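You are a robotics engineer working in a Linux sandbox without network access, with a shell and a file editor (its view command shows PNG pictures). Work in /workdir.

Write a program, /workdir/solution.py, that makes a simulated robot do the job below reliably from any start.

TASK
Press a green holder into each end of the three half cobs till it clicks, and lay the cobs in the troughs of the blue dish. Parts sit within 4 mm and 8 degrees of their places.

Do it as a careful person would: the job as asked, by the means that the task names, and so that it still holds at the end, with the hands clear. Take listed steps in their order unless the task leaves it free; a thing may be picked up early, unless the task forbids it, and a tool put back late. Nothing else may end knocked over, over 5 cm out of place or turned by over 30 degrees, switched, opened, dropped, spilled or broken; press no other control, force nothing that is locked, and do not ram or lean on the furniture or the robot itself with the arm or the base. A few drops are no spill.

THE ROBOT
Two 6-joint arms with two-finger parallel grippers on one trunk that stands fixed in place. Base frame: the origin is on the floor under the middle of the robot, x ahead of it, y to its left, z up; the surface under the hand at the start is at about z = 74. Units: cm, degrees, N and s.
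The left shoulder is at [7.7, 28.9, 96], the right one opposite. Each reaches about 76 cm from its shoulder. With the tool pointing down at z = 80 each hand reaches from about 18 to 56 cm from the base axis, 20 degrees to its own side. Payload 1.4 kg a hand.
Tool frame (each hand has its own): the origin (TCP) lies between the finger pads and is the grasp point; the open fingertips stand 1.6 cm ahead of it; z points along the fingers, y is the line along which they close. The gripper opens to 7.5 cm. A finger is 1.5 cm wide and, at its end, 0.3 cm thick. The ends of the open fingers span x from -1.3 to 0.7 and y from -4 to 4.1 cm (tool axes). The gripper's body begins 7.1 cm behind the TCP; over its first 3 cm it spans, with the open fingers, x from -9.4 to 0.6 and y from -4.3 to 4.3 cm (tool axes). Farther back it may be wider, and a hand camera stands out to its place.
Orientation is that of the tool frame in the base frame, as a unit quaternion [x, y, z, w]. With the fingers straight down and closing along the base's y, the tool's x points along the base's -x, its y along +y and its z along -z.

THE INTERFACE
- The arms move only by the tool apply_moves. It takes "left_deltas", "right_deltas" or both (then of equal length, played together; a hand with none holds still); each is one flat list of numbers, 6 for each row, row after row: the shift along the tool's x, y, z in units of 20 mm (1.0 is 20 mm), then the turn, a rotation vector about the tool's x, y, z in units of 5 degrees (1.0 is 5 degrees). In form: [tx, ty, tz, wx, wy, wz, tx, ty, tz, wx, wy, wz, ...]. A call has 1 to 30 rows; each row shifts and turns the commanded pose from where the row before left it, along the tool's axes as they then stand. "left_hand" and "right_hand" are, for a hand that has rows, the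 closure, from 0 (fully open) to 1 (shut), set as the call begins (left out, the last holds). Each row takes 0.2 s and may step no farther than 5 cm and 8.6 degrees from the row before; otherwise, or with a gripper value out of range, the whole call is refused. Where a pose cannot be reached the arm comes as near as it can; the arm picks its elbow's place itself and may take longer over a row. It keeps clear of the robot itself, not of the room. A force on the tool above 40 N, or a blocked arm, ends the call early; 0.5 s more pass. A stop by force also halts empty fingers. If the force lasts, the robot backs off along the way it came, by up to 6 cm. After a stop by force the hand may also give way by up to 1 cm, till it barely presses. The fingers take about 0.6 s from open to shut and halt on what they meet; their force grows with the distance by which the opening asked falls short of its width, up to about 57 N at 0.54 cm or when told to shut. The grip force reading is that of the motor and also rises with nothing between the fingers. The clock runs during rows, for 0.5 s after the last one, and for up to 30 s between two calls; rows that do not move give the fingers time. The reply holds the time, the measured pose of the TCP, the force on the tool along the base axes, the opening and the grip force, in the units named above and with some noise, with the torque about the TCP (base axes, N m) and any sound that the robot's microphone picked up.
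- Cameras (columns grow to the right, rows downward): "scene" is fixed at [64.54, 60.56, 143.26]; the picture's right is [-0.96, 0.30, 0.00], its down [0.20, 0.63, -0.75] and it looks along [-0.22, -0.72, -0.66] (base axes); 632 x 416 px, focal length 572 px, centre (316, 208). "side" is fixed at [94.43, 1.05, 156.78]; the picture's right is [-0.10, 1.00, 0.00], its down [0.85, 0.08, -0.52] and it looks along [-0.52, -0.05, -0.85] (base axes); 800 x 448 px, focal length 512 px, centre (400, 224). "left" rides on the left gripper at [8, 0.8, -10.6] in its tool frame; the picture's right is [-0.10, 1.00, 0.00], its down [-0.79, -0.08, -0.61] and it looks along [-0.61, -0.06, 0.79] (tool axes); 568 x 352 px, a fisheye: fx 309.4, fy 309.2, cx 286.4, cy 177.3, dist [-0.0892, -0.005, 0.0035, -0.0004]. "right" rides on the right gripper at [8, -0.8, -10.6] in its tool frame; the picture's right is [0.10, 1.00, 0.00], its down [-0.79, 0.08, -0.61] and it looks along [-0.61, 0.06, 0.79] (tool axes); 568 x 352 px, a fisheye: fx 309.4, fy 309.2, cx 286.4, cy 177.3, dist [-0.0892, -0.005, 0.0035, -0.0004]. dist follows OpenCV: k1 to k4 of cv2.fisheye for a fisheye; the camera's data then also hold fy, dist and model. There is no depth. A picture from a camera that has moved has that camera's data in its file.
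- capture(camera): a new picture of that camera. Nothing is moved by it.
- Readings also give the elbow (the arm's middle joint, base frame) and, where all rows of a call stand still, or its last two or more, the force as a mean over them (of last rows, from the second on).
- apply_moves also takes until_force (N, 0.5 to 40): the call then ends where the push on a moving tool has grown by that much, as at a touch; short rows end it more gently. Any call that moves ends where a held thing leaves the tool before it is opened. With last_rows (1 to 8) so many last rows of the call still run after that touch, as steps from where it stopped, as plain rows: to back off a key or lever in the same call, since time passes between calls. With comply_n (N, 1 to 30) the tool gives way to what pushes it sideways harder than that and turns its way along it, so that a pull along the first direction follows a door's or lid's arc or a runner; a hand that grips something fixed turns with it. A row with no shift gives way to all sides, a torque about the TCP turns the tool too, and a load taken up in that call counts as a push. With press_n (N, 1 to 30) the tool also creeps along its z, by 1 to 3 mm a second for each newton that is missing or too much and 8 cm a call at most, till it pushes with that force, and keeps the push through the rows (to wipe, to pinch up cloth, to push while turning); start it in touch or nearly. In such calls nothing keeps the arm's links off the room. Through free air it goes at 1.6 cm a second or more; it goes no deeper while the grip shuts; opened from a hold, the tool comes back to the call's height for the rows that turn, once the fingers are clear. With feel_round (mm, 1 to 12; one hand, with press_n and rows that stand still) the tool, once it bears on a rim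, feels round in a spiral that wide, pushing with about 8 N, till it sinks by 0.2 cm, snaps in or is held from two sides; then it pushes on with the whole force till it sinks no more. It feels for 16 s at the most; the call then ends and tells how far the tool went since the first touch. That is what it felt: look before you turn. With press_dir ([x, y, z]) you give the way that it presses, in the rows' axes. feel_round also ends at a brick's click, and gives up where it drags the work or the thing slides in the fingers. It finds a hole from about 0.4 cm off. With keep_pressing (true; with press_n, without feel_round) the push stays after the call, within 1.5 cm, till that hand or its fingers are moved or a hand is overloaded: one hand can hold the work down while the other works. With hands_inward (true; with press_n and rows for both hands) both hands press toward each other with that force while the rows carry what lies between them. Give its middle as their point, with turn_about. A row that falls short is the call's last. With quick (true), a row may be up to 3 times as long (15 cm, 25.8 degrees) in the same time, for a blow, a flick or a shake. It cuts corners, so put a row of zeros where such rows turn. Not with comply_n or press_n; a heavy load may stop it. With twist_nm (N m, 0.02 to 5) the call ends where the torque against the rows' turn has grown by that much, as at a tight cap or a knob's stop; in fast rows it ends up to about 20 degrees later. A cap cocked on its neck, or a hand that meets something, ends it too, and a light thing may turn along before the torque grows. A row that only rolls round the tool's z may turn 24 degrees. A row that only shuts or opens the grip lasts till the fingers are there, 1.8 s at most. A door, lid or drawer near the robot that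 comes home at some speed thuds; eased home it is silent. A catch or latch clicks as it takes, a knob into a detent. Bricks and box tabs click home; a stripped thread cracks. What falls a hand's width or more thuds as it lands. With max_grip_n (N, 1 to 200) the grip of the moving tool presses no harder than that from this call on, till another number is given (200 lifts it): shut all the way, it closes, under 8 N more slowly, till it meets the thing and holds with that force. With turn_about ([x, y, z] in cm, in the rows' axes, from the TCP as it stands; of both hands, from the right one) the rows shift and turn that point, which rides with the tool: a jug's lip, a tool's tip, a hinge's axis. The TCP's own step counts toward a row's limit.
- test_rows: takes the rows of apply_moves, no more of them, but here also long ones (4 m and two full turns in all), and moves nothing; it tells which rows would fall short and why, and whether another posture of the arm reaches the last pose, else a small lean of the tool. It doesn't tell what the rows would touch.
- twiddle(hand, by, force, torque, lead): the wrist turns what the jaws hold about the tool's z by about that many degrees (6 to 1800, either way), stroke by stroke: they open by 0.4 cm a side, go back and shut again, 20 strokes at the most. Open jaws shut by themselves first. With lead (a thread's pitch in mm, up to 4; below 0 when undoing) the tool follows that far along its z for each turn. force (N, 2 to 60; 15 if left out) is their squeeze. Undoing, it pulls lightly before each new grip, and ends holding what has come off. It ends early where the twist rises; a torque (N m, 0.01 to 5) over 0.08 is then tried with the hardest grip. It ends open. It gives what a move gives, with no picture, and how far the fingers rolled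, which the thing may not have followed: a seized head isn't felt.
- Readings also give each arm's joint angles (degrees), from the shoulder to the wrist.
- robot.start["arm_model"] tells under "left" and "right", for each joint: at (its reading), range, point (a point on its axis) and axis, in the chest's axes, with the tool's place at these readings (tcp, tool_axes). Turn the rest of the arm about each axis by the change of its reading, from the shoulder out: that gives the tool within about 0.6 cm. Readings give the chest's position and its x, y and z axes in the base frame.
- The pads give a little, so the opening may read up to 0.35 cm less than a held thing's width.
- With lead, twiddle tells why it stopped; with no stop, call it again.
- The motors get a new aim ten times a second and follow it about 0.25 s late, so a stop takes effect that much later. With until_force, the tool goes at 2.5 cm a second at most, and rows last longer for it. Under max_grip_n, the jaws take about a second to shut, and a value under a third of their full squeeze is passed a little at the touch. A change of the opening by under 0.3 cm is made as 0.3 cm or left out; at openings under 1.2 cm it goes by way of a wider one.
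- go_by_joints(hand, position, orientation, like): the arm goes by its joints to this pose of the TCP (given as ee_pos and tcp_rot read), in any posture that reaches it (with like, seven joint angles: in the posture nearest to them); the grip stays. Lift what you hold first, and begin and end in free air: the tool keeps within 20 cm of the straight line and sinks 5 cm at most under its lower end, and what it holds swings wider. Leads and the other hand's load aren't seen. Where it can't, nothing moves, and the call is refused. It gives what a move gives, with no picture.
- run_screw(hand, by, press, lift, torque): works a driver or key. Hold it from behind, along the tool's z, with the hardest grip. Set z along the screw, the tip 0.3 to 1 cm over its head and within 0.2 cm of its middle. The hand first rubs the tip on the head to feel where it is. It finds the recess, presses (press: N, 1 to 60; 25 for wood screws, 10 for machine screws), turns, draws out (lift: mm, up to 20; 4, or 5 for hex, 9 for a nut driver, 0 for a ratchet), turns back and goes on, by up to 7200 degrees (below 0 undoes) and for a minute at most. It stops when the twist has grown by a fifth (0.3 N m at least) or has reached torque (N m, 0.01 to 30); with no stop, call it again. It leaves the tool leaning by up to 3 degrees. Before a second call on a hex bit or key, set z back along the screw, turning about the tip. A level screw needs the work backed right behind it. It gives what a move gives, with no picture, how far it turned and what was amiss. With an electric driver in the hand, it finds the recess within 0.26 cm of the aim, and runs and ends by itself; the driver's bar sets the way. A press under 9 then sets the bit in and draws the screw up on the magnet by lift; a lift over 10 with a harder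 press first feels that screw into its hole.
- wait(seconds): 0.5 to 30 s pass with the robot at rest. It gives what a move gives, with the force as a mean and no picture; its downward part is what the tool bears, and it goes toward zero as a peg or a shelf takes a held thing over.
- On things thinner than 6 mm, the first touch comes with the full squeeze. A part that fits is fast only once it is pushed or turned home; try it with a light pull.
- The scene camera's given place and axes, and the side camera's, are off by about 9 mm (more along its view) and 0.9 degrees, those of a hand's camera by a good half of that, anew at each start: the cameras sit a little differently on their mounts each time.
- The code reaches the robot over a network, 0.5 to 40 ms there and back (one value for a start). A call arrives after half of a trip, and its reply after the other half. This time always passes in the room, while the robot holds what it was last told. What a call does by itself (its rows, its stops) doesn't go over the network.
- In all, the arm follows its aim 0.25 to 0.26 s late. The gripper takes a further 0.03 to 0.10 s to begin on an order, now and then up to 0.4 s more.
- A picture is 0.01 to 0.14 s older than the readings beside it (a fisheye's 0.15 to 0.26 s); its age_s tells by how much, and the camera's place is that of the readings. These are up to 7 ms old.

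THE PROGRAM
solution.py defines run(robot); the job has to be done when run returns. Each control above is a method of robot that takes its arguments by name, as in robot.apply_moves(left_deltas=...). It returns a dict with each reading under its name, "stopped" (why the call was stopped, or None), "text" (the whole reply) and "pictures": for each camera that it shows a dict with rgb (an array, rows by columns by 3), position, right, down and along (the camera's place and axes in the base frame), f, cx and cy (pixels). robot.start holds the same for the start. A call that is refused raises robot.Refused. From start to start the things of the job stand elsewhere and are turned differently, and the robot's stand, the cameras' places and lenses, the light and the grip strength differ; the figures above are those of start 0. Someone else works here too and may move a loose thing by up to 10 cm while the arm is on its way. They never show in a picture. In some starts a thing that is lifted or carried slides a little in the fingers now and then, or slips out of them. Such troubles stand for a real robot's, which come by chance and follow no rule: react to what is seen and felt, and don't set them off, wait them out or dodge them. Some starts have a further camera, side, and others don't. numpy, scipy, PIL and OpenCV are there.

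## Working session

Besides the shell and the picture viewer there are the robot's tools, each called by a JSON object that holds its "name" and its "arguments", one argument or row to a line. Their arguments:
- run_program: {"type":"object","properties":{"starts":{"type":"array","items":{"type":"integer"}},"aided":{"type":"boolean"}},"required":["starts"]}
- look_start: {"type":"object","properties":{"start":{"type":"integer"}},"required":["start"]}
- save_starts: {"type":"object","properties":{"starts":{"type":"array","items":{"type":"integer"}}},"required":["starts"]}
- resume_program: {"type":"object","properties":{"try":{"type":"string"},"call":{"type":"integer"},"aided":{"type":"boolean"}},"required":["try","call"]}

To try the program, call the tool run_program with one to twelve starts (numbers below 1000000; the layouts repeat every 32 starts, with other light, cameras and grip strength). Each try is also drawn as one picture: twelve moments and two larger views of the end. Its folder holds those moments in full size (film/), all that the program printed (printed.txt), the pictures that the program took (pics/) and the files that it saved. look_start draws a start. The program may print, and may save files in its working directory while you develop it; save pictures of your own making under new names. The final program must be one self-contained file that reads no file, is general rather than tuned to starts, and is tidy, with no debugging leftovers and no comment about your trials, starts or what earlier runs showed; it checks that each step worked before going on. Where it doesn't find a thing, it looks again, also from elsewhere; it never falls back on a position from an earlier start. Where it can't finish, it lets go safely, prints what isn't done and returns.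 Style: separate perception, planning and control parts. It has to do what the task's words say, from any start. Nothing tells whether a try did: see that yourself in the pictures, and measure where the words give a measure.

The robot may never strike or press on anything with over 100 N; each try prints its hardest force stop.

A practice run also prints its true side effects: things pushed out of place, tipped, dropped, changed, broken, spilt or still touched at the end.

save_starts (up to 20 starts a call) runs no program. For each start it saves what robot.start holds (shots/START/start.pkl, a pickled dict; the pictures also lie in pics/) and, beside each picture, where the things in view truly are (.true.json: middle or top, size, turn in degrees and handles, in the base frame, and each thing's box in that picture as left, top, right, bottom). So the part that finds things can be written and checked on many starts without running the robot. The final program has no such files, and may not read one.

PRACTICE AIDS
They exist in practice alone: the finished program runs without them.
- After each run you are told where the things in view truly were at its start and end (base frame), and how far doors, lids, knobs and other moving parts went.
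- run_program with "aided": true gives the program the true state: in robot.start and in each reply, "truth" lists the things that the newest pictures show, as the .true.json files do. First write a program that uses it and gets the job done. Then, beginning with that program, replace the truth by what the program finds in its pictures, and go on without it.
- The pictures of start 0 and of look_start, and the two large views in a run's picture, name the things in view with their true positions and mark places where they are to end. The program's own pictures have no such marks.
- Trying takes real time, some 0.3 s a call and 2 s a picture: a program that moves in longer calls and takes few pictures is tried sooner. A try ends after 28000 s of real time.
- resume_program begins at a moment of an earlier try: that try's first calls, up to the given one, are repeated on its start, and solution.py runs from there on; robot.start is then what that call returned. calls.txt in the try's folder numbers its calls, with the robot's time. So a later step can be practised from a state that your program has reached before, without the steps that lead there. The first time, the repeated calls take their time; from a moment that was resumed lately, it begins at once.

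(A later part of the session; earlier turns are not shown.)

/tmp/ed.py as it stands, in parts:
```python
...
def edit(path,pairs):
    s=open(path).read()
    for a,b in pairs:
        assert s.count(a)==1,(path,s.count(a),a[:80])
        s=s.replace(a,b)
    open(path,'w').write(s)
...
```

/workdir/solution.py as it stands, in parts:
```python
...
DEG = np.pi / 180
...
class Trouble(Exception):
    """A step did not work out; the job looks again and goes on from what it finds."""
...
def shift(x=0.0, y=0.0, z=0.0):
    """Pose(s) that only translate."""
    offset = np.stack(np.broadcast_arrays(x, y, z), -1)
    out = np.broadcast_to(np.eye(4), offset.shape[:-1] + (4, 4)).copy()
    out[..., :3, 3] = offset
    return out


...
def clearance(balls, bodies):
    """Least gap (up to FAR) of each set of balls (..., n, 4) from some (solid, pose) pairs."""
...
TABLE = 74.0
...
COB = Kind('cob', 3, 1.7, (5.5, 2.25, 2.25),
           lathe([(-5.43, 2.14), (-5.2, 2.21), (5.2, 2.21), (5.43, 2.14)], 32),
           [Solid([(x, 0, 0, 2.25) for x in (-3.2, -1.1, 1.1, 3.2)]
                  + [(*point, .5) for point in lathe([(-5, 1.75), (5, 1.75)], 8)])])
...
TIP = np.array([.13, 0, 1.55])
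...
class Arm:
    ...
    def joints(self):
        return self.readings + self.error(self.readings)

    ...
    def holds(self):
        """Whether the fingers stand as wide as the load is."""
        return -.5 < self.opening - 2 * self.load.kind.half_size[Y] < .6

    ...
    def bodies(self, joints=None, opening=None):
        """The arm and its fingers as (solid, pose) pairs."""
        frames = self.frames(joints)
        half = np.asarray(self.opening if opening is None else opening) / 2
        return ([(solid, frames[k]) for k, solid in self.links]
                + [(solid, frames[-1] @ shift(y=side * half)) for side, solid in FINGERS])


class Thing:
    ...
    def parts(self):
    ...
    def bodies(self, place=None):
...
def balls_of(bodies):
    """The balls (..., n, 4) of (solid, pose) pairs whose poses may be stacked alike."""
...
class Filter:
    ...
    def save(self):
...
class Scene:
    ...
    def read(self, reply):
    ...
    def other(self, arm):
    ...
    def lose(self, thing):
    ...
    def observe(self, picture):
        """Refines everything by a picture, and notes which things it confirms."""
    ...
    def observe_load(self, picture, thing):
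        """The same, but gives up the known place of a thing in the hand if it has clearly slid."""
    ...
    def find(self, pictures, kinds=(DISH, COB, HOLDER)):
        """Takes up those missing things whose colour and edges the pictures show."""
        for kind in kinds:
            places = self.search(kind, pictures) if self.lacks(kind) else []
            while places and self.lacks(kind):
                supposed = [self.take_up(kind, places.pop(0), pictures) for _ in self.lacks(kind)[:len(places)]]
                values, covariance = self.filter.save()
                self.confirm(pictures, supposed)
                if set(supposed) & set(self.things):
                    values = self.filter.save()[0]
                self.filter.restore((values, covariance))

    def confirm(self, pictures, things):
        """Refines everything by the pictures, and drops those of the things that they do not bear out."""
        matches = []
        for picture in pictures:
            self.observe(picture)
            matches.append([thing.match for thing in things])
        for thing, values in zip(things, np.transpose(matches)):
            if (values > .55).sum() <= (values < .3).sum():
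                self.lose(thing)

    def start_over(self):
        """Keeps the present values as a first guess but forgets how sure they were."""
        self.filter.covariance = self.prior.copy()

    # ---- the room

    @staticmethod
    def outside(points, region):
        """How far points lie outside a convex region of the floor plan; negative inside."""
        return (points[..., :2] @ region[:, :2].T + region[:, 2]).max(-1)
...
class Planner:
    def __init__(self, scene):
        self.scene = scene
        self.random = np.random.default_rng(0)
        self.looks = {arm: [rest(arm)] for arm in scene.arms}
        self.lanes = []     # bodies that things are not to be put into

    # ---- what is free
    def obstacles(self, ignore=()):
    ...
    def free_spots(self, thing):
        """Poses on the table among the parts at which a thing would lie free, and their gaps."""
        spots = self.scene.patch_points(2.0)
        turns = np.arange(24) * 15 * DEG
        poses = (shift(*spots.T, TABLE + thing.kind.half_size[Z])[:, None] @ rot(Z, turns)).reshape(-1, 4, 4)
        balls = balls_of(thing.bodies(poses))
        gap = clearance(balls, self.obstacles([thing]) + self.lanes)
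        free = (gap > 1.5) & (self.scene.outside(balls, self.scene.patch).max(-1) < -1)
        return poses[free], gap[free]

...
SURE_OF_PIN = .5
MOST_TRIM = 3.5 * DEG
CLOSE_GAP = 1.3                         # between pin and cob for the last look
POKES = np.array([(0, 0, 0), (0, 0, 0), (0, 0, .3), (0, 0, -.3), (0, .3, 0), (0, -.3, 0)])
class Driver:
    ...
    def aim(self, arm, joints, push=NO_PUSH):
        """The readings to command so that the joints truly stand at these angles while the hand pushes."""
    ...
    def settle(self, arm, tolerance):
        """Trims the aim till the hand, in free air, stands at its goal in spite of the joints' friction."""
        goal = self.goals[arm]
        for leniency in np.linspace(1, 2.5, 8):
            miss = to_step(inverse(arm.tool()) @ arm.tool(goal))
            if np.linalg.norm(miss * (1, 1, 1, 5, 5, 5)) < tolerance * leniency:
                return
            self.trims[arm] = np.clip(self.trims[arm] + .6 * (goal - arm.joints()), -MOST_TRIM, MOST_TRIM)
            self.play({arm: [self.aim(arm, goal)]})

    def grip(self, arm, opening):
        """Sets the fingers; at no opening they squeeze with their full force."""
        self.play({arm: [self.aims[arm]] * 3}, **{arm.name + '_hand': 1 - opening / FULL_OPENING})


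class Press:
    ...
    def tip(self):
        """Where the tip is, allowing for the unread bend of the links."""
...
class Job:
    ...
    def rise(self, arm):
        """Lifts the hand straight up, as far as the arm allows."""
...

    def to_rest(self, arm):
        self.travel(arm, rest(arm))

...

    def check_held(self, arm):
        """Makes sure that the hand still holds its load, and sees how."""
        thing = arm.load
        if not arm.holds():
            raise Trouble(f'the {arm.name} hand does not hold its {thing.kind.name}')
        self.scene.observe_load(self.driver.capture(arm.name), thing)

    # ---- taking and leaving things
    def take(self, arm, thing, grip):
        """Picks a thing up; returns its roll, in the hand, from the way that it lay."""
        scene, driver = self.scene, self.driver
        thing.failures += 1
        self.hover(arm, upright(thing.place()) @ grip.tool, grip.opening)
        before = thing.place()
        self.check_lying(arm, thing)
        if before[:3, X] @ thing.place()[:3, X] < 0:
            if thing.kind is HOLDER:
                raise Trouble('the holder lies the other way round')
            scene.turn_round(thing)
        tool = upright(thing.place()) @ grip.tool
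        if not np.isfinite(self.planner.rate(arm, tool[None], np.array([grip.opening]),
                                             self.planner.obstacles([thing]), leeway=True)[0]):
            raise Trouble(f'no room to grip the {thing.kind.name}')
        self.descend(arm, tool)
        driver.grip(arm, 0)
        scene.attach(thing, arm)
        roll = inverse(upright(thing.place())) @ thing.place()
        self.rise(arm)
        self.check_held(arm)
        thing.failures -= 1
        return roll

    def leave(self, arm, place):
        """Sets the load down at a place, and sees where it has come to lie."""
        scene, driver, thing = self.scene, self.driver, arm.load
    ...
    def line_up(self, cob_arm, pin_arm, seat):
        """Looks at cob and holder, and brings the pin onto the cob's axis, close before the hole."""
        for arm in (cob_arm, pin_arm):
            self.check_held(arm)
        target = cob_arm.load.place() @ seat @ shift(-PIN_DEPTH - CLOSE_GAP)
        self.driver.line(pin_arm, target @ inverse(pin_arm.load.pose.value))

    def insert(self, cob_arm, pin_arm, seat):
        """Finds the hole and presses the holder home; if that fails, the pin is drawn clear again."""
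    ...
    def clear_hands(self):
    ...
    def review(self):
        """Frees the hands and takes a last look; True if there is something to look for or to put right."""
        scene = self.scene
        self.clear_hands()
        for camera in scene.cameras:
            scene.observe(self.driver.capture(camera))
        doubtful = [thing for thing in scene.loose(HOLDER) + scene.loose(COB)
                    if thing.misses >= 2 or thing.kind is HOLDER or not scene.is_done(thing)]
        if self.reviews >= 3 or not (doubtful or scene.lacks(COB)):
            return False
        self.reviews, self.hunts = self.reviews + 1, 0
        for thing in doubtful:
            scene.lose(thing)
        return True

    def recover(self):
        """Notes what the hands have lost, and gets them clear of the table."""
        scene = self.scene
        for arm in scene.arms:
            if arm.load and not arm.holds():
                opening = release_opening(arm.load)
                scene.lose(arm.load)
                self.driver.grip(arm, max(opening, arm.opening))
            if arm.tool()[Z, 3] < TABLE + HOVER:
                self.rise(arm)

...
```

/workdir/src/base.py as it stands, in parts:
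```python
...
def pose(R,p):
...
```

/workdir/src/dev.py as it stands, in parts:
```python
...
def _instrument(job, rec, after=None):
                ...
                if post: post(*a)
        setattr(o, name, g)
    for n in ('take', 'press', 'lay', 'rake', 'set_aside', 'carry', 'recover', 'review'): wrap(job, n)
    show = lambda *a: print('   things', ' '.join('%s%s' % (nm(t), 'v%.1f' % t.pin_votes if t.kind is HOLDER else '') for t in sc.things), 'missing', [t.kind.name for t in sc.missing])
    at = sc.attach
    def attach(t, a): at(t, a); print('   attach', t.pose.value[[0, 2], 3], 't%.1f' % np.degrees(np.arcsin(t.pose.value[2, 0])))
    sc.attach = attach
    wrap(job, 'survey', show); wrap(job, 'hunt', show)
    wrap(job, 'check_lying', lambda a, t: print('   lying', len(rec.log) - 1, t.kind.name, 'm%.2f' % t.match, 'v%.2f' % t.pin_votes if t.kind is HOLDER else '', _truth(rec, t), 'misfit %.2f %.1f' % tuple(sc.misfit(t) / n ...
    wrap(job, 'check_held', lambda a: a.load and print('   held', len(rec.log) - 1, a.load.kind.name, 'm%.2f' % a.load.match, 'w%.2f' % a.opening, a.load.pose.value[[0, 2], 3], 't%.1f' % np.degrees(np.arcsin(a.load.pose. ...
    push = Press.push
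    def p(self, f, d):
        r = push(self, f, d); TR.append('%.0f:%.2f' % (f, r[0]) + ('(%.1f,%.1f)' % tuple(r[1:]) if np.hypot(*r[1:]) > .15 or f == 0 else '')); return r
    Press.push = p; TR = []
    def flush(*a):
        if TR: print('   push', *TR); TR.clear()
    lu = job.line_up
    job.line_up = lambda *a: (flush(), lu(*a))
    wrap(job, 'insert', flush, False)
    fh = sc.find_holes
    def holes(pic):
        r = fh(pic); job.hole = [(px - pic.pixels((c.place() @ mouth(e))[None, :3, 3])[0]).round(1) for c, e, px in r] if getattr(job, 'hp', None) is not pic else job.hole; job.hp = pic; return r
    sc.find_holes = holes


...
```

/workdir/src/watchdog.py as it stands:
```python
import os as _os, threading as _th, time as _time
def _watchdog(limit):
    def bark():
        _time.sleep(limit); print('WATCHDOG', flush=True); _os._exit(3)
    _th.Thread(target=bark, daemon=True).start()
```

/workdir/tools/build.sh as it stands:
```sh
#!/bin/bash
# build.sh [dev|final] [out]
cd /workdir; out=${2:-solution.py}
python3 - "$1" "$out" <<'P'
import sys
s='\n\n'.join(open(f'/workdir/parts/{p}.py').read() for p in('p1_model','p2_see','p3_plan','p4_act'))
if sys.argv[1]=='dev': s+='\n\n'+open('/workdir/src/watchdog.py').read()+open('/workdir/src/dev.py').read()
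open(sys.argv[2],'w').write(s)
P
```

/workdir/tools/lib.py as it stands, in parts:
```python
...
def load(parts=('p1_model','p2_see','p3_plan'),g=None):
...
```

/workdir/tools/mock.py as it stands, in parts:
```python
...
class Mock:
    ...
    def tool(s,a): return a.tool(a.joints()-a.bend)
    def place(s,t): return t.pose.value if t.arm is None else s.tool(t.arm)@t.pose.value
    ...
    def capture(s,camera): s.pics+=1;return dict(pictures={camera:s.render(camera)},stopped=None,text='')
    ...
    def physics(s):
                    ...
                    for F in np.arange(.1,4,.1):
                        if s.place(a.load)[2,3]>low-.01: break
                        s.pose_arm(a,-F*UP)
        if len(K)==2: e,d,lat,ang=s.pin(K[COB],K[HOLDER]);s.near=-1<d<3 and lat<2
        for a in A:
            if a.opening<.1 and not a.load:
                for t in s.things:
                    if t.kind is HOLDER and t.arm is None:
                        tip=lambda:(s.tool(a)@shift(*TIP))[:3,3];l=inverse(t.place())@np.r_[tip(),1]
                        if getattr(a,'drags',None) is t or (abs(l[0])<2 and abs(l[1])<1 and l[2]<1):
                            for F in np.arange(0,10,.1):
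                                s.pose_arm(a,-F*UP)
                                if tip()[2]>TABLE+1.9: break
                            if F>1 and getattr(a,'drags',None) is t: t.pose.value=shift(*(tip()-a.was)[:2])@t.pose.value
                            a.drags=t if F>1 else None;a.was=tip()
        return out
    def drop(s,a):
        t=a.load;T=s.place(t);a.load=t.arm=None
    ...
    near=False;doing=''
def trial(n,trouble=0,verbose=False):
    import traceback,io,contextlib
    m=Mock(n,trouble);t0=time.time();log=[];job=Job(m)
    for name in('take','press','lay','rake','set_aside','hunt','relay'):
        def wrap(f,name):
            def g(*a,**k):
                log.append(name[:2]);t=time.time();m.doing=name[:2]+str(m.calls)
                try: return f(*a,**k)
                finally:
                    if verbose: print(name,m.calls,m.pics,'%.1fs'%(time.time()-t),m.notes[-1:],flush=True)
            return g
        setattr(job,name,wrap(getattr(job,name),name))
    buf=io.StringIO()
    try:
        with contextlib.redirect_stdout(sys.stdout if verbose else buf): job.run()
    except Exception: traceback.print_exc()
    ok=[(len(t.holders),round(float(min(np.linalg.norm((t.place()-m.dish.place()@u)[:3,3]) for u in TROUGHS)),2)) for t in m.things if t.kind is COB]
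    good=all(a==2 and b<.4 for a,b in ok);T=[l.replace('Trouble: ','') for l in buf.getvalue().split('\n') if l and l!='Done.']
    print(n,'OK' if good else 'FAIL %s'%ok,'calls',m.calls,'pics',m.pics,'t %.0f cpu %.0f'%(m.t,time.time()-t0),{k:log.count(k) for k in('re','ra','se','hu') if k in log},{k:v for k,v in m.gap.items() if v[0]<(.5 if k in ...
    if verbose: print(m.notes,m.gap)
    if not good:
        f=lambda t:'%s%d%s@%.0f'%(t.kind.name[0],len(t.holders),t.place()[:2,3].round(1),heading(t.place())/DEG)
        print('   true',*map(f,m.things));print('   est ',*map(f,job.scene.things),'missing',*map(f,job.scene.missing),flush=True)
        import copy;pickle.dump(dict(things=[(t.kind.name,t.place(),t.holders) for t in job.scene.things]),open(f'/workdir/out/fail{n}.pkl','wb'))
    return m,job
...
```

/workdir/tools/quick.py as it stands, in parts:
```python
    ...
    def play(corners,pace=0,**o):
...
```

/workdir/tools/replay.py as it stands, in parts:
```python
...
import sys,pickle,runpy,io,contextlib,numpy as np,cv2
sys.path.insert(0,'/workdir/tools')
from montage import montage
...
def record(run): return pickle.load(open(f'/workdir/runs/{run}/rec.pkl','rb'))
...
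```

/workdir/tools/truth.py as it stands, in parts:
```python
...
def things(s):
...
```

{"name": "run_program", "arguments": {
  "starts": [20,26,15,19,28,1],
  "aided": true
}}

```text
start 20: the program ran to its end; ended at 120 s after 66 calls; force stops 0; side effects: none; picture: runs/018_start20/film.png
truly, at the start (base frame, cm): corn dish middle [61.6, 6.3, 75.0], turned -137.0 degrees; half corn cob middle [56.0, 25.5, 76.2], turned -104.0 degrees; half corn cob middle [45.1, 14.9, 76.2], turned -144.0 degrees; half corn cob middle [34.8, -0.4, 76.2], turned 25.0 degrees; corn holder middle [69.4, 24.3, 74.9], turned -112.0 degrees; corn holder middle [68.7, 14.3, 74.9], turned -39.0 degrees; corn holder middle [74.4, 18.9, 74.9], turned -167.0 degrees; corn holder middle [55.6, -9.5, 74.9], turned -18.0 degrees; corn holder middle [48.8, -6.7, 74.9], turned 48.0 degrees; corn holder middle [45.5, -16.1, 74.9], turned 46.0 degrees; leaflet middle [33.7, -56.3, 87.3], turned -135.0 degrees; thick bamboo piece middle [32.2, -33.3, 75.0], turned 41.0 degrees; iron frame middle [18.0, -40.7, 74.9], turned -135.0 degrees; tee bamboo piece middle [24.0, -25.2, 75.0], turned -47.0 degrees; zigzag bamboo piece middle [34.9, -22.8, 75.0], turned -133.0 degrees; notched bamboo piece middle [10.3, -54.4, 75.0], turned -42.0 degrees
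truly, at the end (base frame, cm): corn dish middle [61.6, 6.3, 75.0], turned -137.0 degrees; half corn cob middle [46.4, 4.0, 76.3], turned -45.0 degrees; half corn cob middle [45.1, 14.9, 76.2], turned -144.0 degrees; half corn cob middle [34.8, -0.4, 76.2], turned 25.0 degrees; corn holder middle [58.6, 26.0, 74.9], turned -113.0 degrees; corn holder middle [68.7, 14.3, 74.9], turned -39.0 degrees; corn holder middle [74.4, 18.9, 74.9], turned -167.0 degrees; corn holder middle [55.6, -9.5, 74.9], turned -18.0 degrees; corn holder middle [48.8, -6.7, 74.9], turned 48.0 degrees; corn holder middle [45.5, -16.1, 74.9], turned 46.0 degrees; thick bamboo piece middle [32.2, -33.3, 75.0], turned 41.0 degrees; zigzag bamboo piece middle [34.9, -22.8, 75.0], turned -133.0 degrees; tee bamboo piece middle [24.0, -25.2, 75.0], turned -47.0 degrees; crooked bamboo piece middle [26.7, -13.4, 75.0], turned -45.0 degrees; iron frame middle [18.0, -40.7, 74.9], turned -135.0 degrees; leaflet middle [33.7, -56.3, 87.3], turned -135.0 degrees
cpu 15 snaps 0 ['CRASH Traceback (most recent call last):']

start 26: the program ran to its end; ended at 159 s after 92 calls; force stops 0; side effects: none; picture: runs/018_start26/film.png
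truly, at the start (base frame, cm): corn dish middle [60.7, 3.5, 75.0], turned -140.0 degrees; half corn cob middle [61.7, 26.1, 76.2], turned -155.0 degrees; half corn cob middle [48.4, 18.4, 76.2], turned -148.0 degrees; half corn cob middle [34.1, -2.4, 76.2], turned 44.0 degrees; corn holder middle [73.5, 22.1, 74.9], turned -102.0 degrees; corn holder middle [69.1, 16.1, 74.9], turned -24.0 degrees; corn holder middle [75.2, 9.8, 74.9], turned -146.0 degrees; corn holder middle [47.4, -5.4, 74.9], turned -30.0 degrees; corn holder middle [43.4, -19.8, 74.9], turned -5.0 degrees; corn holder middle [57.7, -10.9, 74.9], turned 88.0 degrees; leaflet middle [33.7, -56.3, 87.3], turned -135.0 degrees; thick bamboo piece middle [32.2, -33.3, 75.0], turned 41.0 degrees; iron frame middle [18.0, -40.7, 74.9], turned -135.0 degrees; tee bamboo piece middle [24.0, -25.2, 75.0], turned -47.0 degrees; notched bamboo piece middle [10.3, -54.4, 75.0], turned -42.0 degrees; zigzag bamboo piece middle [34.9, -22.8, 75.0], turned -133.0 degrees
truly, at the end (base frame, cm): corn dish middle [60.7, 3.5, 75.0], turned -140.0 degrees; half corn cob middle [42.6, -10.7, 76.3], turned 150.0 degrees; half corn cob middle [43.9, 10.8, 76.3], turned -143.0 degrees; half corn cob middle [34.1, -2.4, 76.2], turned 44.0 degrees; corn holder middle [62.5, 24.1, 74.9], turned -113.0 degrees; corn holder middle [45.5, 1.6, 74.9], turned -118.0 degrees; corn holder middle [75.2, 9.8, 74.9], turned -146.0 degrees; corn holder middle [47.4, -5.4, 74.9], turned -30.0 degrees; corn holder middle [43.4, -19.8, 74.9], turned -5.0 degrees; corn holder middle [57.7, -10.9, 74.9], turned 88.0 degrees; thick bamboo piece middle [32.2, -33.3, 75.0], turned 41.0 degrees; zigzag bamboo piece middle [34.9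, -22.8, 75.0], turned -133.0 degrees; tee bamboo piece middle [24.0, -25.2, 75.0], turned -47.0 degrees; crooked bamboo piece middle [26.7, -13.4, 75.0], turned -45.0 degrees; leaflet middle [33.7, -56.3, 87.3], turned -135.0 degrees; iron frame middle [18.0, -40.7, 74.9], turned -135.0 degrees
cpu 21 snaps 0 ['CRASH Traceback (most recent call last):']

start 15: the program ran to its end; ended at 186 s after 113 calls; force stops 0; side effects: cob holder1 on the floor; picture: runs/018_start15/film.png
truly, at the start (base frame, cm): corn dish middle [59.2, -6.0, 75.0], turned -133.0 degrees; half corn cob middle [60.4, 19.6, 76.2], turned -141.0 degrees; half corn cob middle [49.4, 8.8, 76.2], turned -150.0 degrees; half corn cob middle [33.0, -11.2, 76.2], turned -179.0 degrees; corn holder middle [73.2, 11.7, 74.9], turned -86.0 degrees; corn holder middle [66.0, 9.5, 74.9], turned -38.0 degrees; corn holder middle [72.9, -0.3, 74.9], turned -130.0 degrees; corn holder middle [42.3, -8.1, 74.9], turned -33.0 degrees; corn holder middle [42.8, -18.9, 74.9], turned 34.0 degrees; corn holder middle [53.4, -22.8, 74.9], turned 57.0 degrees; crooked bamboo piece middle [26.7, -20.4, 75.0], turned -45.0 degrees; zigzag bamboo piece middle [34.9, -29.9, 75.0], turned -133.0 degrees; hooked bamboo piece middle [17.5, -23.9, 75.0], turned -131.0 degrees; tee bamboo piece middle [24.0, -32.2, 75.0], turned -47.0 degrees; thick bamboo piece middle [32.2, -40.4, 75.0], turned 41.0 degrees; long bamboo piece middle [12.2, -33.2, 75.0], turned -132.0 degrees
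truly, at the end (base frame, cm): corn dish middle [59.2, -6.0, 75.0], turned -133.0 degrees; half corn cob middle [60.4, 19.6, 76.2], turned -141.0 degrees; half corn cob middle [40.9, 5.4, 76.3], turned -136.0 degrees; half corn cob middle [33.0, -11.2, 76.2], turned -179.0 degrees; corn holder middle [73.2, 11.7, 74.9], turned -86.0 degrees; corn holder middle [24.7, 38.9, 0.9], turned 125.0 degrees; corn holder middle [69.5, 0.3, 74.9], turned -132.0 degrees; corn holder middle [42.3, -8.1, 74.9], turned -33.0 degrees; corn holder middle [42.8, -18.9, 74.9], turned 34.0 degrees; corn holder middle [53.4, -22.8, 74.9], turned 57.0 degrees; leaflet middle [75.1, -21.8, 87.3], turned -135.0 degrees
cpu 24 snaps 0 ['Trouble: a holder is not where it was', 'Trouble: a cob is not where it was', 'CRASH Traceback (most recent call last):']

start 19: the program ran to its end; ended at 173 s after 106 calls; force stops 0; side effects: none; picture: runs/018_start19/film.png
truly, at the start (base frame, cm): corn dish middle [54.2, -3.1, 75.0], turned -136.0 degrees; half corn cob middle [55.1, 21.7, 76.2], turned 70.0 degrees; half corn cob middle [39.2, 6.5, 76.2], turned -160.0 degrees; half corn cob middle [28.7, -6.1, 76.2], turned 92.0 degrees; corn holder middle [62.9, 15.5, 74.9], turned -105.0 degrees; corn holder middle [66.9, -0.7, 74.9], turned -58.0 degrees; corn holder middle [76.2, 6.3, 74.9], turned -170.0 degrees; corn holder middle [41.6, -13.6, 74.9], turned -51.0 degrees; corn holder middle [35.7, -25.4, 74.9], turned 31.0 degrees; corn holder middle [48.4, -21.2, 74.9], turned 81.0 degrees; leaflet middle [26.6, -63.4, 87.3], turned -135.0 degrees; thick bamboo piece middle [25.1, -40.4, 75.0], turned 41.0 degrees; zigzag bamboo piece middle [27.8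, -29.9, 75.0], turned -133.0 degrees; iron frame middle [11.0, -47.7, 74.9], turned -135.0 degrees; tee bamboo piece middle [17.0, -32.2, 75.0], turned -47.0 degrees; crooked bamboo piece middle [19.6, -20.4, 75.0], turned -45.0 degrees
truly, at the end (base frame, cm): corn dish middle [54.2, -3.1, 75.0], turned -136.0 degrees; half corn cob middle [40.0, -4.7, 76.3], turned -45.0 degrees; half corn cob middle [39.2, 6.5, 76.2], turned -160.0 degrees; half corn cob middle [28.7, -6.1, 76.2], turned 92.0 degrees; corn holder middle [46.9, 15.9, 74.9], turned -105.0 degrees; corn holder middle [66.9, -0.7, 74.9], turned -58.0 degrees; corn holder middle [67.4, 13.4, 74.9], turned -178.0 degrees; corn holder middle [41.6, -13.6, 74.9], turned -51.0 degrees; corn holder middle [35.7, -25.4, 74.9], turned 31.0 degrees; corn holder middle [48.4, -21.2, 74.9], turned 81.0 degrees; zigzag bamboo piece middle [27.8, -29.9, 75.0], turned -133.0 degrees; leaflet middle [69.1, -21.0, 87.3], turned -135.0 degrees; thick bamboo piece middle [25.1, -40.4, 75.0], turned 41.0 degrees; crooked bamboo piece middle [19.6, -20.4, 75.0], turned -45.0 degrees; tee bamboo piece middle [17.0, -32.2, 75.0], turned -47.0 degrees; iron frame middle [11.0, -47.7, 74.9], turned -135.0 degrees
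cpu 16 snaps 0 ['Trouble: stopped in row 6 (left hand): the held thing left the tool; t', 'CRASH Traceback (most recent call last):']

start 28: the program ran to its end; ended at 131 s after 75 calls; force stops 0; side effects: none; picture: runs/018_start28/film.png
truly, at the start (base frame, cm): corn dish middle [56.2, -1.3, 75.0], turned -129.0 degrees; half corn cob middle [57.1, 22.3, 76.2], turned 107.0 degrees; half corn cob middle [44.5, 13.3, 76.2], turned -128.0 degrees; half corn cob middle [31.3, -3.7, 76.2], turned 35.0 degrees; corn holder middle [69.5, 18.1, 74.9], turned -114.0 degrees; corn holder middle [64.2, 6.4, 74.9], turned -52.0 degrees; corn holder middle [74.8, 12.9, 74.9], turned -140.0 degrees; corn holder middle [45.9, -9.9, 74.9], turned -5.0 degrees; corn holder middle [39.6, -15.4, 74.9], turned 44.0 degrees; corn holder middle [45.3, -22.0, 74.9], turned 91.0 degrees; crooked bamboo piece middle [23.1, -16.9, 75.0], turned -45.0 degrees; hooked bamboo piece middle [14.0, -20.4, 75.0], turned -131.0 degrees; zigzag bamboo piece middle [31.3, -26.4, 75.0], turned -133.0 degrees; tee bamboo piece middle [20.5, -28.7, 75.0], turned -47.0 degrees; long bamboo piece middle [8.7, -29.6, 75.0], turned -132.0 degrees; thick bamboo piece middle [28.6, -36.8, 75.0], turned 41.0 degrees
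truly, at the end (base frame, cm): corn dish middle [56.2, -1.3, 75.0], turned -129.0 degrees; half corn cob middle [39.5, -7.1, 76.3], turned -150.0 degrees; half corn cob middle [44.5, 13.3, 76.2], turned -128.0 degrees; half corn cob middle [31.3, -3.7, 76.2], turned 35.0 degrees; corn holder middle [58.4, 20.4, 74.9], turned -110.0 degrees; corn holder middle [64.2, 6.4, 74.9], turned -52.0 degrees; corn holder middle [74.8, 12.9, 74.9], turned -140.0 degrees; corn holder middle [45.9, -9.9, 74.9], turned -5.0 degrees; corn holder middle [39.6, -15.4, 74.9], turned 44.0 degrees; corn holder middle [45.3, -22.0, 74.9], turned 91.0 degrees; zigzag bamboo piece middle [31.3, -26.4, 75.0], turned -133.0 degrees; thick bamboo piece middle [28.6, -36.8, 75.0], turned 41.0 degrees; tee bamboo piece middle [20.5, -28.7, 75.0], turned -47.0 degrees; crooked bamboo piece middle [23.1, -16.9, 75.0], turned -45.0 degrees; hooked bamboo piece middle [14.0, -20.4, 75.0], turned -131.0 degrees; leaflet middle [30.2, -59.9, 87.3], turned -135.0 degrees
cpu 16 snaps 0 ['CRASH Traceback (most recent call last):']

start 1: the program ran to its end; ended at 160 s after 94 calls; force stops 0; side effects: none; picture: runs/018_start1/film.png
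truly, at the start (base frame, cm): corn dish middle [55.8, -0.6, 75.0], turned -127.0 degrees; half corn cob middle [57.4, 22.5, 76.2], turned 30.0 degrees; half corn cob middle [41.5, 10.3, 76.2], turned -135.0 degrees; half corn cob middle [34.6, -4.5, 76.2], turned 35.0 degrees; corn holder middle [62.1, 16.6, 74.9], turned -108.0 degrees; corn holder middle [65.8, 9.1, 74.9], turned -34.0 degrees; corn holder middle [75.7, 10.2, 74.9], turned -176.0 degrees; corn holder middle [50.9, -13.3, 74.9], turned -53.0 degrees; corn holder middle [33.8, -14.3, 74.9], turned 53.0 degrees; corn holder middle [41.3, -10.5, 74.9], turned 55.0 degrees; crooked bamboo piece middle [23.1, -16.9, 75.0], turned -45.0 degrees; zigzag bamboo piece middle [31.3, -26.4, 75.0], turned -133.0 degrees; tee bamboo piece middle [20.5, -28.7, 75.0], turned -47.0 degrees; hooked bamboo piece middle [14.0, -20.4, 75.0], turned -131.0 degrees; thick bamboo piece middle [28.6, -36.8, 75.0], turned 41.0 degrees; iron frame middle [14.5, -44.2, 74.9], turned -135.0 degrees
truly, at the end (base frame, cm): corn dish middle [55.8, -0.6, 75.0], turned -127.0 degrees; half corn cob middle [57.4, 22.5, 76.3], turned 30.0 degrees; half corn cob middle [41.5, 10.3, 76.2], turned -135.0 degrees; half corn cob middle [34.6, -4.5, 76.2], turned 35.0 degrees; corn holder middle [45.4, -8.0, 74.9], turned 120.0 degrees; corn holder middle [49.9, 16.2, 74.9], turned -105.0 degrees; corn holder middle [67.8, 15.1, 74.9], turned -166.0 degrees; corn holder middle [50.9, -13.3, 74.9], turned -53.0 degrees; corn holder middle [33.8, -14.3, 74.9], turned 53.0 degrees; corn holder middle [41.3, -10.5, 74.9], turned 55.0 degrees; zigzag bamboo piece middle [31.3, -26.4, 75.0], turned -133.0 degrees; thick bamboo piece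 middle [28.6, -36.8, 75.0], turned 41.0 degrees; tee bamboo piece middle [20.5, -28.7, 75.0], turned -47.0 degrees; crooked bamboo piece middle [23.1, -16.9, 75.0], turned -45.0 degrees; leaflet middle [72.6, -17.4, 87.3], turned -135.0 degrees; hooked bamboo piece middle [14.0, -20.4, 75.0], turned -131.0 degrees
cpu 15 snaps 0 ['CRASH Traceback (most recent call last):']
```

```bash
cd /workdir/runs && tail -5 018_start20/log.txt | cut -c1-200; for s in 15 19; do echo == $s; head -42 018_start$s/log.txt | grep -v '^  File\|^    \|Traceback' | cut -c1-170; done
```

```text
  File "solution.py", line 2177, in g
    if post: post(*a)
             ~~~~^^^^
TypeError: _instrument.<locals>.<lambda>() takes 2 positional arguments but 3 were given

== 15
1 t0 survey
   things d10[60. -6.] c11[61. 20.] c12[50.  9.] c13[ 33. -11.] h14[44. -9.]v3.5 h15[67.  9.]v3.1 h16[ 44. -18.]v1.6 h17[74. 11.]v2.7 h18[73. -1.]v2.1 h19[ 54. -22.]v1.1 
35 t57 take L h15[67.  9.] slant-42/open3.6/sc-2.0
   lying 36 holder m0.95 v3.31  true-est [-0.03 -0.21 -0.  ] 
   attach [0.07 2.5 ] t-42.8
   held 43 holder m0.91 w1.72 [0.27 2.46] t-56.1  true-est [ 0.19 -0.28 -0.07] hole
44 t80 carry L
   held 45 holder m0.67 w1.70 [0.3  2.42] t-56.2  true-est [-0.62 -0.05  0.02] hole
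   lying 53 holder m1.00 v0.01  true-est [-0.25 -0.58 -0.  ] 
Trouble: a holder is not where it was
54 t96 recover
54 t96 hunt
   things c11[61. 20.] c12[50.  9.] c13[ 33. -11.] h14[44. -8.]v4.0 h16[ 44. -18.]v1.9 h17[74. 11.]v3.9 h18[73. -1.]v3.0 h19[ 54. -22.]v1.2 h15[ 54. -22.]v0.0 d10[60. -6.
66 t109 take L c12[50.  9.] slant15/open6.6/sc3.2
   lying 67 cob m0.96   true-est [-0.15 -0.19 -0.06] 
   attach [-0.49  0.14] t14.9
   held 73 cob m0.61 w4.46 [-0.68  0.29] t15.4  true-est [-0.41 -0.32  0.06] hole [3.4 3.1]
74 t128 carry L
   held 75 cob m0.67 w4.46 [-0.68  0.29] t15.2  true-est [-0.5  -0.29  0.07] hole [ 0.7 -2.7]
   ! 95 heard: thud
   lying 97 cob m0.58   true-est [0.16 0.25 0.05] 
Trouble: a cob is not where it was
98 t156 recover
99 t159 rake h18[72. -1.]
   lying 102 holder m1.00 v3.28  true-est [-0.32 -0.41  0.  ] 
== 19
1 t0 survey
   things d10[54. -3.] c11[39.  6.] c12[29. -6.] c13[55. 22.] h14[ 42. -15.]v2.8 h15[ 48. -20.]v0.4 h16[67. -2.]v2.3 h17[ 36. -25.]v1.0 h18[62. 14.]v1.2 h19[75.  6.]v0.8 
37 t68 take L h18[62. 14.] slant0/open3.6/sc0.5
   lying 38 holder m1.00 v1.39  true-est [ 0.36  0.14 -0.  ] 
   attach [0.17 1.86] t-0.1
   held 45 holder m0.96 w1.74 [0.37 1.51] t0.3  true-est [ 0.27 -0.08 -0.22] hole
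46 t82 carry L
   held 47 holder m0.85 w1.74 [0.38 1.5 ] t1.1  true-est [ 0.22 -0.12 -0.16] hole
   lying 57 holder m0.98 v1.49  true-est [ 0.34  0.17 -0.  ] 
58 t98 take L c13[55. 22.] slant15/open6.6/sc3.0
   lying 60 cob m1.00   true-est [ 0.32 -0.02 -0.04] 
   attach [-0.43  0.4 ] t15.3
   ! 70 stopped in row 6 (left hand): the held thing left the tool; the commanded pose is now the measured one
Trouble: stopped in row 6 (left hand): the held thing left the tool; the commanded pose is now the measured one
71 t120 recover
72 t122 hunt
   things d10[54. -3.] c11[39.  6.] c12[29. -6.] h14[ 42. -15.]v3.5 h15[ 48. -20.]v1.2 h16[67. -2.]v3.2 h17[ 36. -25.]v1.1 h18[46. 15.]v2.2 h19[75.  6.]v1.7 c13[62. 19.] 
76 t122 take L c13[62. 19.] slant30/open6.6/sc-0.1
   lying 77 cob m1.00   true-est [ 0.37  0.37 -0.05] 
   attach [-0.15  0.96] t30.0
   held 83 cob m0.68 w4.46 [-0.44  1.14] t31.1  true-est [ 0.28 -0.05  0.06] hole [ 4.6 10.4]
84 t134 carry L
   held 85 cob m0.57 w4.46 [-0.45  1.18] t31.1  true-est [0.03 0.34 0.08] hole [-1.3  1.6]
   lying 93 cob m1.00   true-est [0.22 0.15 0.05] 
94 t149 rake h19[75.  6.]
   lying 96 holder m1.00 v1.74  true-est [ 0.14  0.04 -0.02] 
```

```bash
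cd /workdir && sed -i "s/wrap(job, 'check_lying', lambda a, t: /wrap(job, 'check_lying', lambda a, t, *_: /" src/dev.py && cd tools && timeout 200 python3 - <<'E'
from replay import *
L=record('018_start15')
known=[(73.2,11.7),(72.9,-.3),(42.3,-8.1),(42.8,-18.9),(53.4,-22.8)]
for n in range(41,98):
    name,k,d=L[n]
    T=[t for t in d.get('truth',[]) if t['name']=='corn holder' and min(np.linalg.norm(np.array(t['centre'][:2])-q) for q in known)>1]
    if n<56 or n%6==0 or n>92: print(n,name[:5],k.get('left_hand',''),d.get('left_ee_pos'),d.get('left_opening'),[(t['centre'],t['tilt']) for t in T])
E
```

```text
41 apply 1.0 [65.61, 9.9, 75.5] 1.72 [([66.4, 9.7, 75.1], 90)]
42 apply  [64.82, 10.06, 79.2] 1.72 [([65.6, 9.8, 78.7], 92)]
43 captu  None None [([65.6, 9.8, 78.7], 92)]
44 apply  [40.67, 0.89, 80.41] 1.7 [([40.0, -0.7, 79.9], 78)]
45 captu  None None [([40.0, -0.7, 79.9], 78)]
46 apply  [40.51, 1.12, 76.55] 1.7 [([39.9, -0.4, 76.0], 78)]
47 apply  [40.59, 1.26, 76.33] 1.7 [([40.0, -0.3, 75.8], 78)]
48 apply  [40.59, 1.28, 76.35] 1.7 [([40.0, -0.3, 75.8], 78)]
49 apply  [40.66, 1.23, 75.75] 1.7 [([40.1, -0.3, 75.2], 78)]
50 apply  [40.67, 1.24, 75.74] 1.7 [([40.1, -0.3, 75.2], 78)]
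51 apply 0.6133333333333333 [40.67, 1.26, 75.66] 2.9 [([40.4, -0.4, 74.9], 90)]
52 apply  [40.57, 1.26, 80.14] 2.9 [([40.4, -0.4, 74.9], 90)]
53 captu  None None [([40.4, -0.4, 74.9], 90)]
54 captu  None None [([40.4, -0.4, 74.9], 90)]
55 captu  None None [([40.4, -0.4, 74.9], 90)]
60 apply  [40.57, 1.25, 80.16] 2.9 [([40.4, -0.4, 74.9], 90)]
66 apply 0.12 [48.54, 9.88, 81.31] 6.6 [([40.4, -0.4, 74.9], 90)]
72 apply  [48.27, 9.57, 80.67] 4.46 [([40.4, -0.4, 74.9], 90)]
78 apply  [43.32, 3.27, 77.88] 4.46 [([40.5, -0.4, 74.9], 90)]
84 apply  [43.43, 3.12, 77.82] 4.46 [([40.6, -0.5, 74.9], 90)]
90 apply  [44.57, 2.5, 77.23] 4.46 [([40.9, -0.8, 75.0], 90)]
93 apply  [44.38, 2.68, 77.23] 4.46 [([40.9, -0.8, 75.0], 90)]
94 apply  [44.34, 2.68, 77.22] 4.46 [([40.8, -0.7, 75.0], 90)]
95 apply 0.2533333333333334 [43.21, 3.91, 75.68] 5.56 [([24.6, 38.9, 1.0], 90)]
96 apply  [40.8, 5.64, 77.66] 5.56 [([24.7, 38.9, 0.9], 90)]
97 captu  None None [([24.7, 38.9, 0.9], 90)]
```

```bash
cd /workdir && python3 - <<'E'
import sys
sys.path.insert(0,'/workdir/tools'); from ed import *
edit(P2,[
("""            if (values > .55).sum() <= (values < .3).sum():
                self.lose(thing)
""","""            if (values > .55).sum() <= (values < .3).sum():
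                self.lose(thing)
        for thing in things[::-1]:
            if thing in self.things and self.is_double(thing):
                self.lose(thing)

    def is_double(self, thing):
        \"\"\"Whether a thing's middle lies inside another of its kind.\"\"\"
        others = [(kind.solids[0], other.place() @ local) for other in self.things if other is not thing
                  for kind, local in other.parts() if kind is thing.kind]
        return clearance(np.r_[thing.place()[:3, 3], 0][None], others) < .4
"""),
("""                values, covariance = self.filter.save()
                self.confirm(pictures, supposed)
""","""                values, covariance = self.filter.save()
                misses = {thing: thing.misses for thing in self.things}
                self.confirm(pictures, supposed)
                for thing, count in misses.items():
                    thing.misses = min(thing.misses, count)
"""),
])
edit(P3,[
("""        self.lanes = []     # bodies that things are not to be put into
""","""        self.lanes = []     # bodies that things are not to be put into: the lanes kept for raking,
        self.shunned = []   # and places where putting something down has failed
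"""),
("self.obstacles([thing]) + self.lanes)","self.obstacles([thing]) + self.lanes + self.shunned)"),
])
edit(P4,[
("MOST_TRIM = 3.5 * DEG\n","MOST_TRIM = np.radians([1, 1, 1.3, 3.5, 3.5, 3.5])\n"),
("""            self.play({arm: [self.aim(arm, goal)]})

    def grip""","""            self.play({arm: [self.aim(arm, goal)]})
        if np.linalg.norm((arm.tool() - arm.tool(goal))[:3, 3]) > .55:
            self.trims[arm] = np.zeros(6)
            raise Trouble(f'something is in the way of the {arm.name} hand')

    def grip"""),
('''        """Makes sure that the hand still holds its load, and sees how."""
        thing = arm.load
        if not arm.holds():
            raise Trouble(f'the {arm.name} hand does not hold its {thing.kind.name}')
        self.scene.observe_load(self.driver.capture(arm.name), thing)
''','''        """Makes sure that the hand still holds its load; for a cob, or if asked, also sees how."""
        thing = arm.load
        if not arm.holds():
            raise Trouble(f'the {arm.name} hand does not hold its {thing.kind.name}')
        if look or thing.kind is COB:
            self.scene.observe_load(self.driver.capture(arm.name), thing)
'''),
("def check_held(self, arm):","def check_held(self, arm, look=False):"),
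("""        for arm in (cob_arm, pin_arm):
            self.check_held(arm)
""","""        for arm in (cob_arm, pin_arm):
            self.check_held(arm, look=True)
"""),
("""        self.check_held(arm)
        self.leave(arm, place)
""","""        self.check_held(arm)
        shunned = self.planner.shunned
        self.planner.shunned = shunned + arm.load.bodies(place)
        self.leave(arm, place)
        self.planner.shunned = shunned
"""),
("""    def to_rest(self, arm):""","""    def look_round(self):
        for camera in self.scene.cameras:
            self.scene.observe(self.driver.capture(camera))

    def to_rest(self, arm):"""),
("""        self.clear_hands()
        for camera in scene.cameras:
            scene.observe(self.driver.capture(camera))
""","""        self.clear_hands()
        self.look_round()
"""),
('''        """Notes what the hands have lost, and gets them clear of the table."""''','''        """Notes what the hands have lost, gets them clear of the table, and looks whether things have moved."""'''),
("""                self.rise(arm)

    def persist""","""                self.rise(arm)
        self.look_round()

    def persist"""),
])
edit('/workdir/src/dev.py',[("wrap(job, 'check_held', lambda a: a.load and","wrap(job, 'check_held', lambda a: a.load and (a.load.kind is COB or sc.other(a).load) and"),
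("    fh = sc.find_holes","""    st = job.driver.settle
    def settle(a, tol):
        n = len(rec.log)
        try: st(a, tol)
        finally:
            if len(rec.log) - n > 5: print('   settle', n, len(rec.log) - n, (a.tool() - a.tool(job.driver.goals[a]))[:3, 3], np.degrees(job.driver.trims[a]).round(1))
    job.driver.settle = settle; job.hole = []
    fh = sc.find_holes""")])
E
tools/build.sh dev; cd tools; timeout 300 python3 quick.py 1 | cut -c1-100; python3 - <<'E'
import sys
sys.path.insert(0,'/workdir/tools'); from ed import *
s=open('/workdir/tools/mock.py').read()
a=s.index("                        tip=lambda:");b=s.index("        return out\n")
s=s[:a]+"""                        tip=(s.tool(a)@shift(*TIP))[:3,3];g=clearance(balls_of(a.bodies(a.joints()-a.bend)[-4:]),t.bodies()[:1])
                        if g<.1 or (getattr(a,'drags',None) is t and tip[2]<TABLE+1.9):
                            if getattr(a,'drags',None) is t: t.pose.value=shift(*.9*(tip-a.was)[:2])@t.pose.value
                            a.drags=t;a.was=tip
                        elif getattr(a,'drags',None) is t: a.drags=None
"""+s[b:]
s=s.replace("def trial(n,trouble=0,verbose=False):\n    import traceback,io,contextlib\n","def trial(n,trouble=0,verbose=False):\n    import traceback,io,contextlib\n")
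open('/workdir/tools/mock.py','w').write(s)
E
cat > /workdir/tools/devcheck.py <<'E'
"""Runs the built solution.py (dev logger included) on the mock, to catch coding errors."""
import mock,sys,os
os.chdir('/workdir/out');G={};exec(compile(open('/workdir/solution.py').read(),'solution.py','exec'),G);G['run'](mock.Mock(int(sys.argv[1]),int('-t' in sys.argv)))
E
timeout 400 python3 devcheck.py 28 | cut -c1-300
```

```text
1 OK 5s {'dr': 1, 'ca': 4, 'se': 1} cobs R L R R {}
cpu 68 snaps 6 ['Done.']
```

```bash
cd /workdir && ls && wc -l parts/*.py solution.py && ls runs | tail -12 && cat tools/build.sh && cat tools/ends.py
```

```text
exp
out
parts
pics
runs
shots
solution.py
src
start0
tools
   357 parts/p1_model.py
   683 parts/p2_see.py
   452 parts/p3_plan.py
   652 parts/p4_act.py
  2242 solution.py
  4386 total
017_start15
017_start19
017_start20
017_start26
017_start28
017_start4
018_start1
018_start15
018_start19
018_start20
018_start26
018_start28
#!/bin/bash
# build.sh [dev|final] [out]
cd /workdir; out=${2:-solution.py}
python3 - "$1" "$out" <<'P'
import sys
s='\n\n'.join(open(f'/workdir/parts/{p}.py').read() for p in('p1_model','p2_see','p3_plan','p4_act'))
if sys.argv[1]=='dev': s+='\n\n'+open('/workdir/src/watchdog.py').read()+open('/workdir/src/dev.py').read()
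open(sys.argv[2],'w').write(s)
P
"""ends.py RUN: judges the end state of aided tries from the last truth in their records."""
import sys,glob,pickle,numpy as np
def judge(T):
    d=[t for t in T if t['name']=='corn dish'];C=[t for t in T if t['name']=='half corn cob'];H=[t for t in T if t['name']=='corn holder']
    if not d: return 'no dish in view'
    a=np.radians(d[0]['yaw']);R=np.array([[np.cos(a),np.sin(a)],[-np.sin(a),np.cos(a)]]);out=[]
    for c in C:
        l=R@(np.array(c['centre'][:2])-d[0]['centre'][:2]);l[1]-=6.55*np.clip(round(l[1]/6.55),-1,1);ang=(c['yaw']-d[0]['yaw']+90)%180-90
        h=sorted(np.linalg.norm(np.array(x['centre'])-c['centre']) for x in H)[:2]
        out.append('(%.2f %.2f %.0f° z%.1f h %s)'%(*l,ang,c['centre'][2],' '.join('%.2f'%x for x in h)))
    return ' '.join(out)
if __name__=='__main__':
    for f in sorted(glob.glob(f'/workdir/runs/{sys.argv[1]}_start*/rec.pkl')):
        L=pickle.load(open(f,'rb'));T=max((r[2].get('truth',[]) for r in L[-5:]),key=len);print(f.split('/')[-2],judge(T))
```

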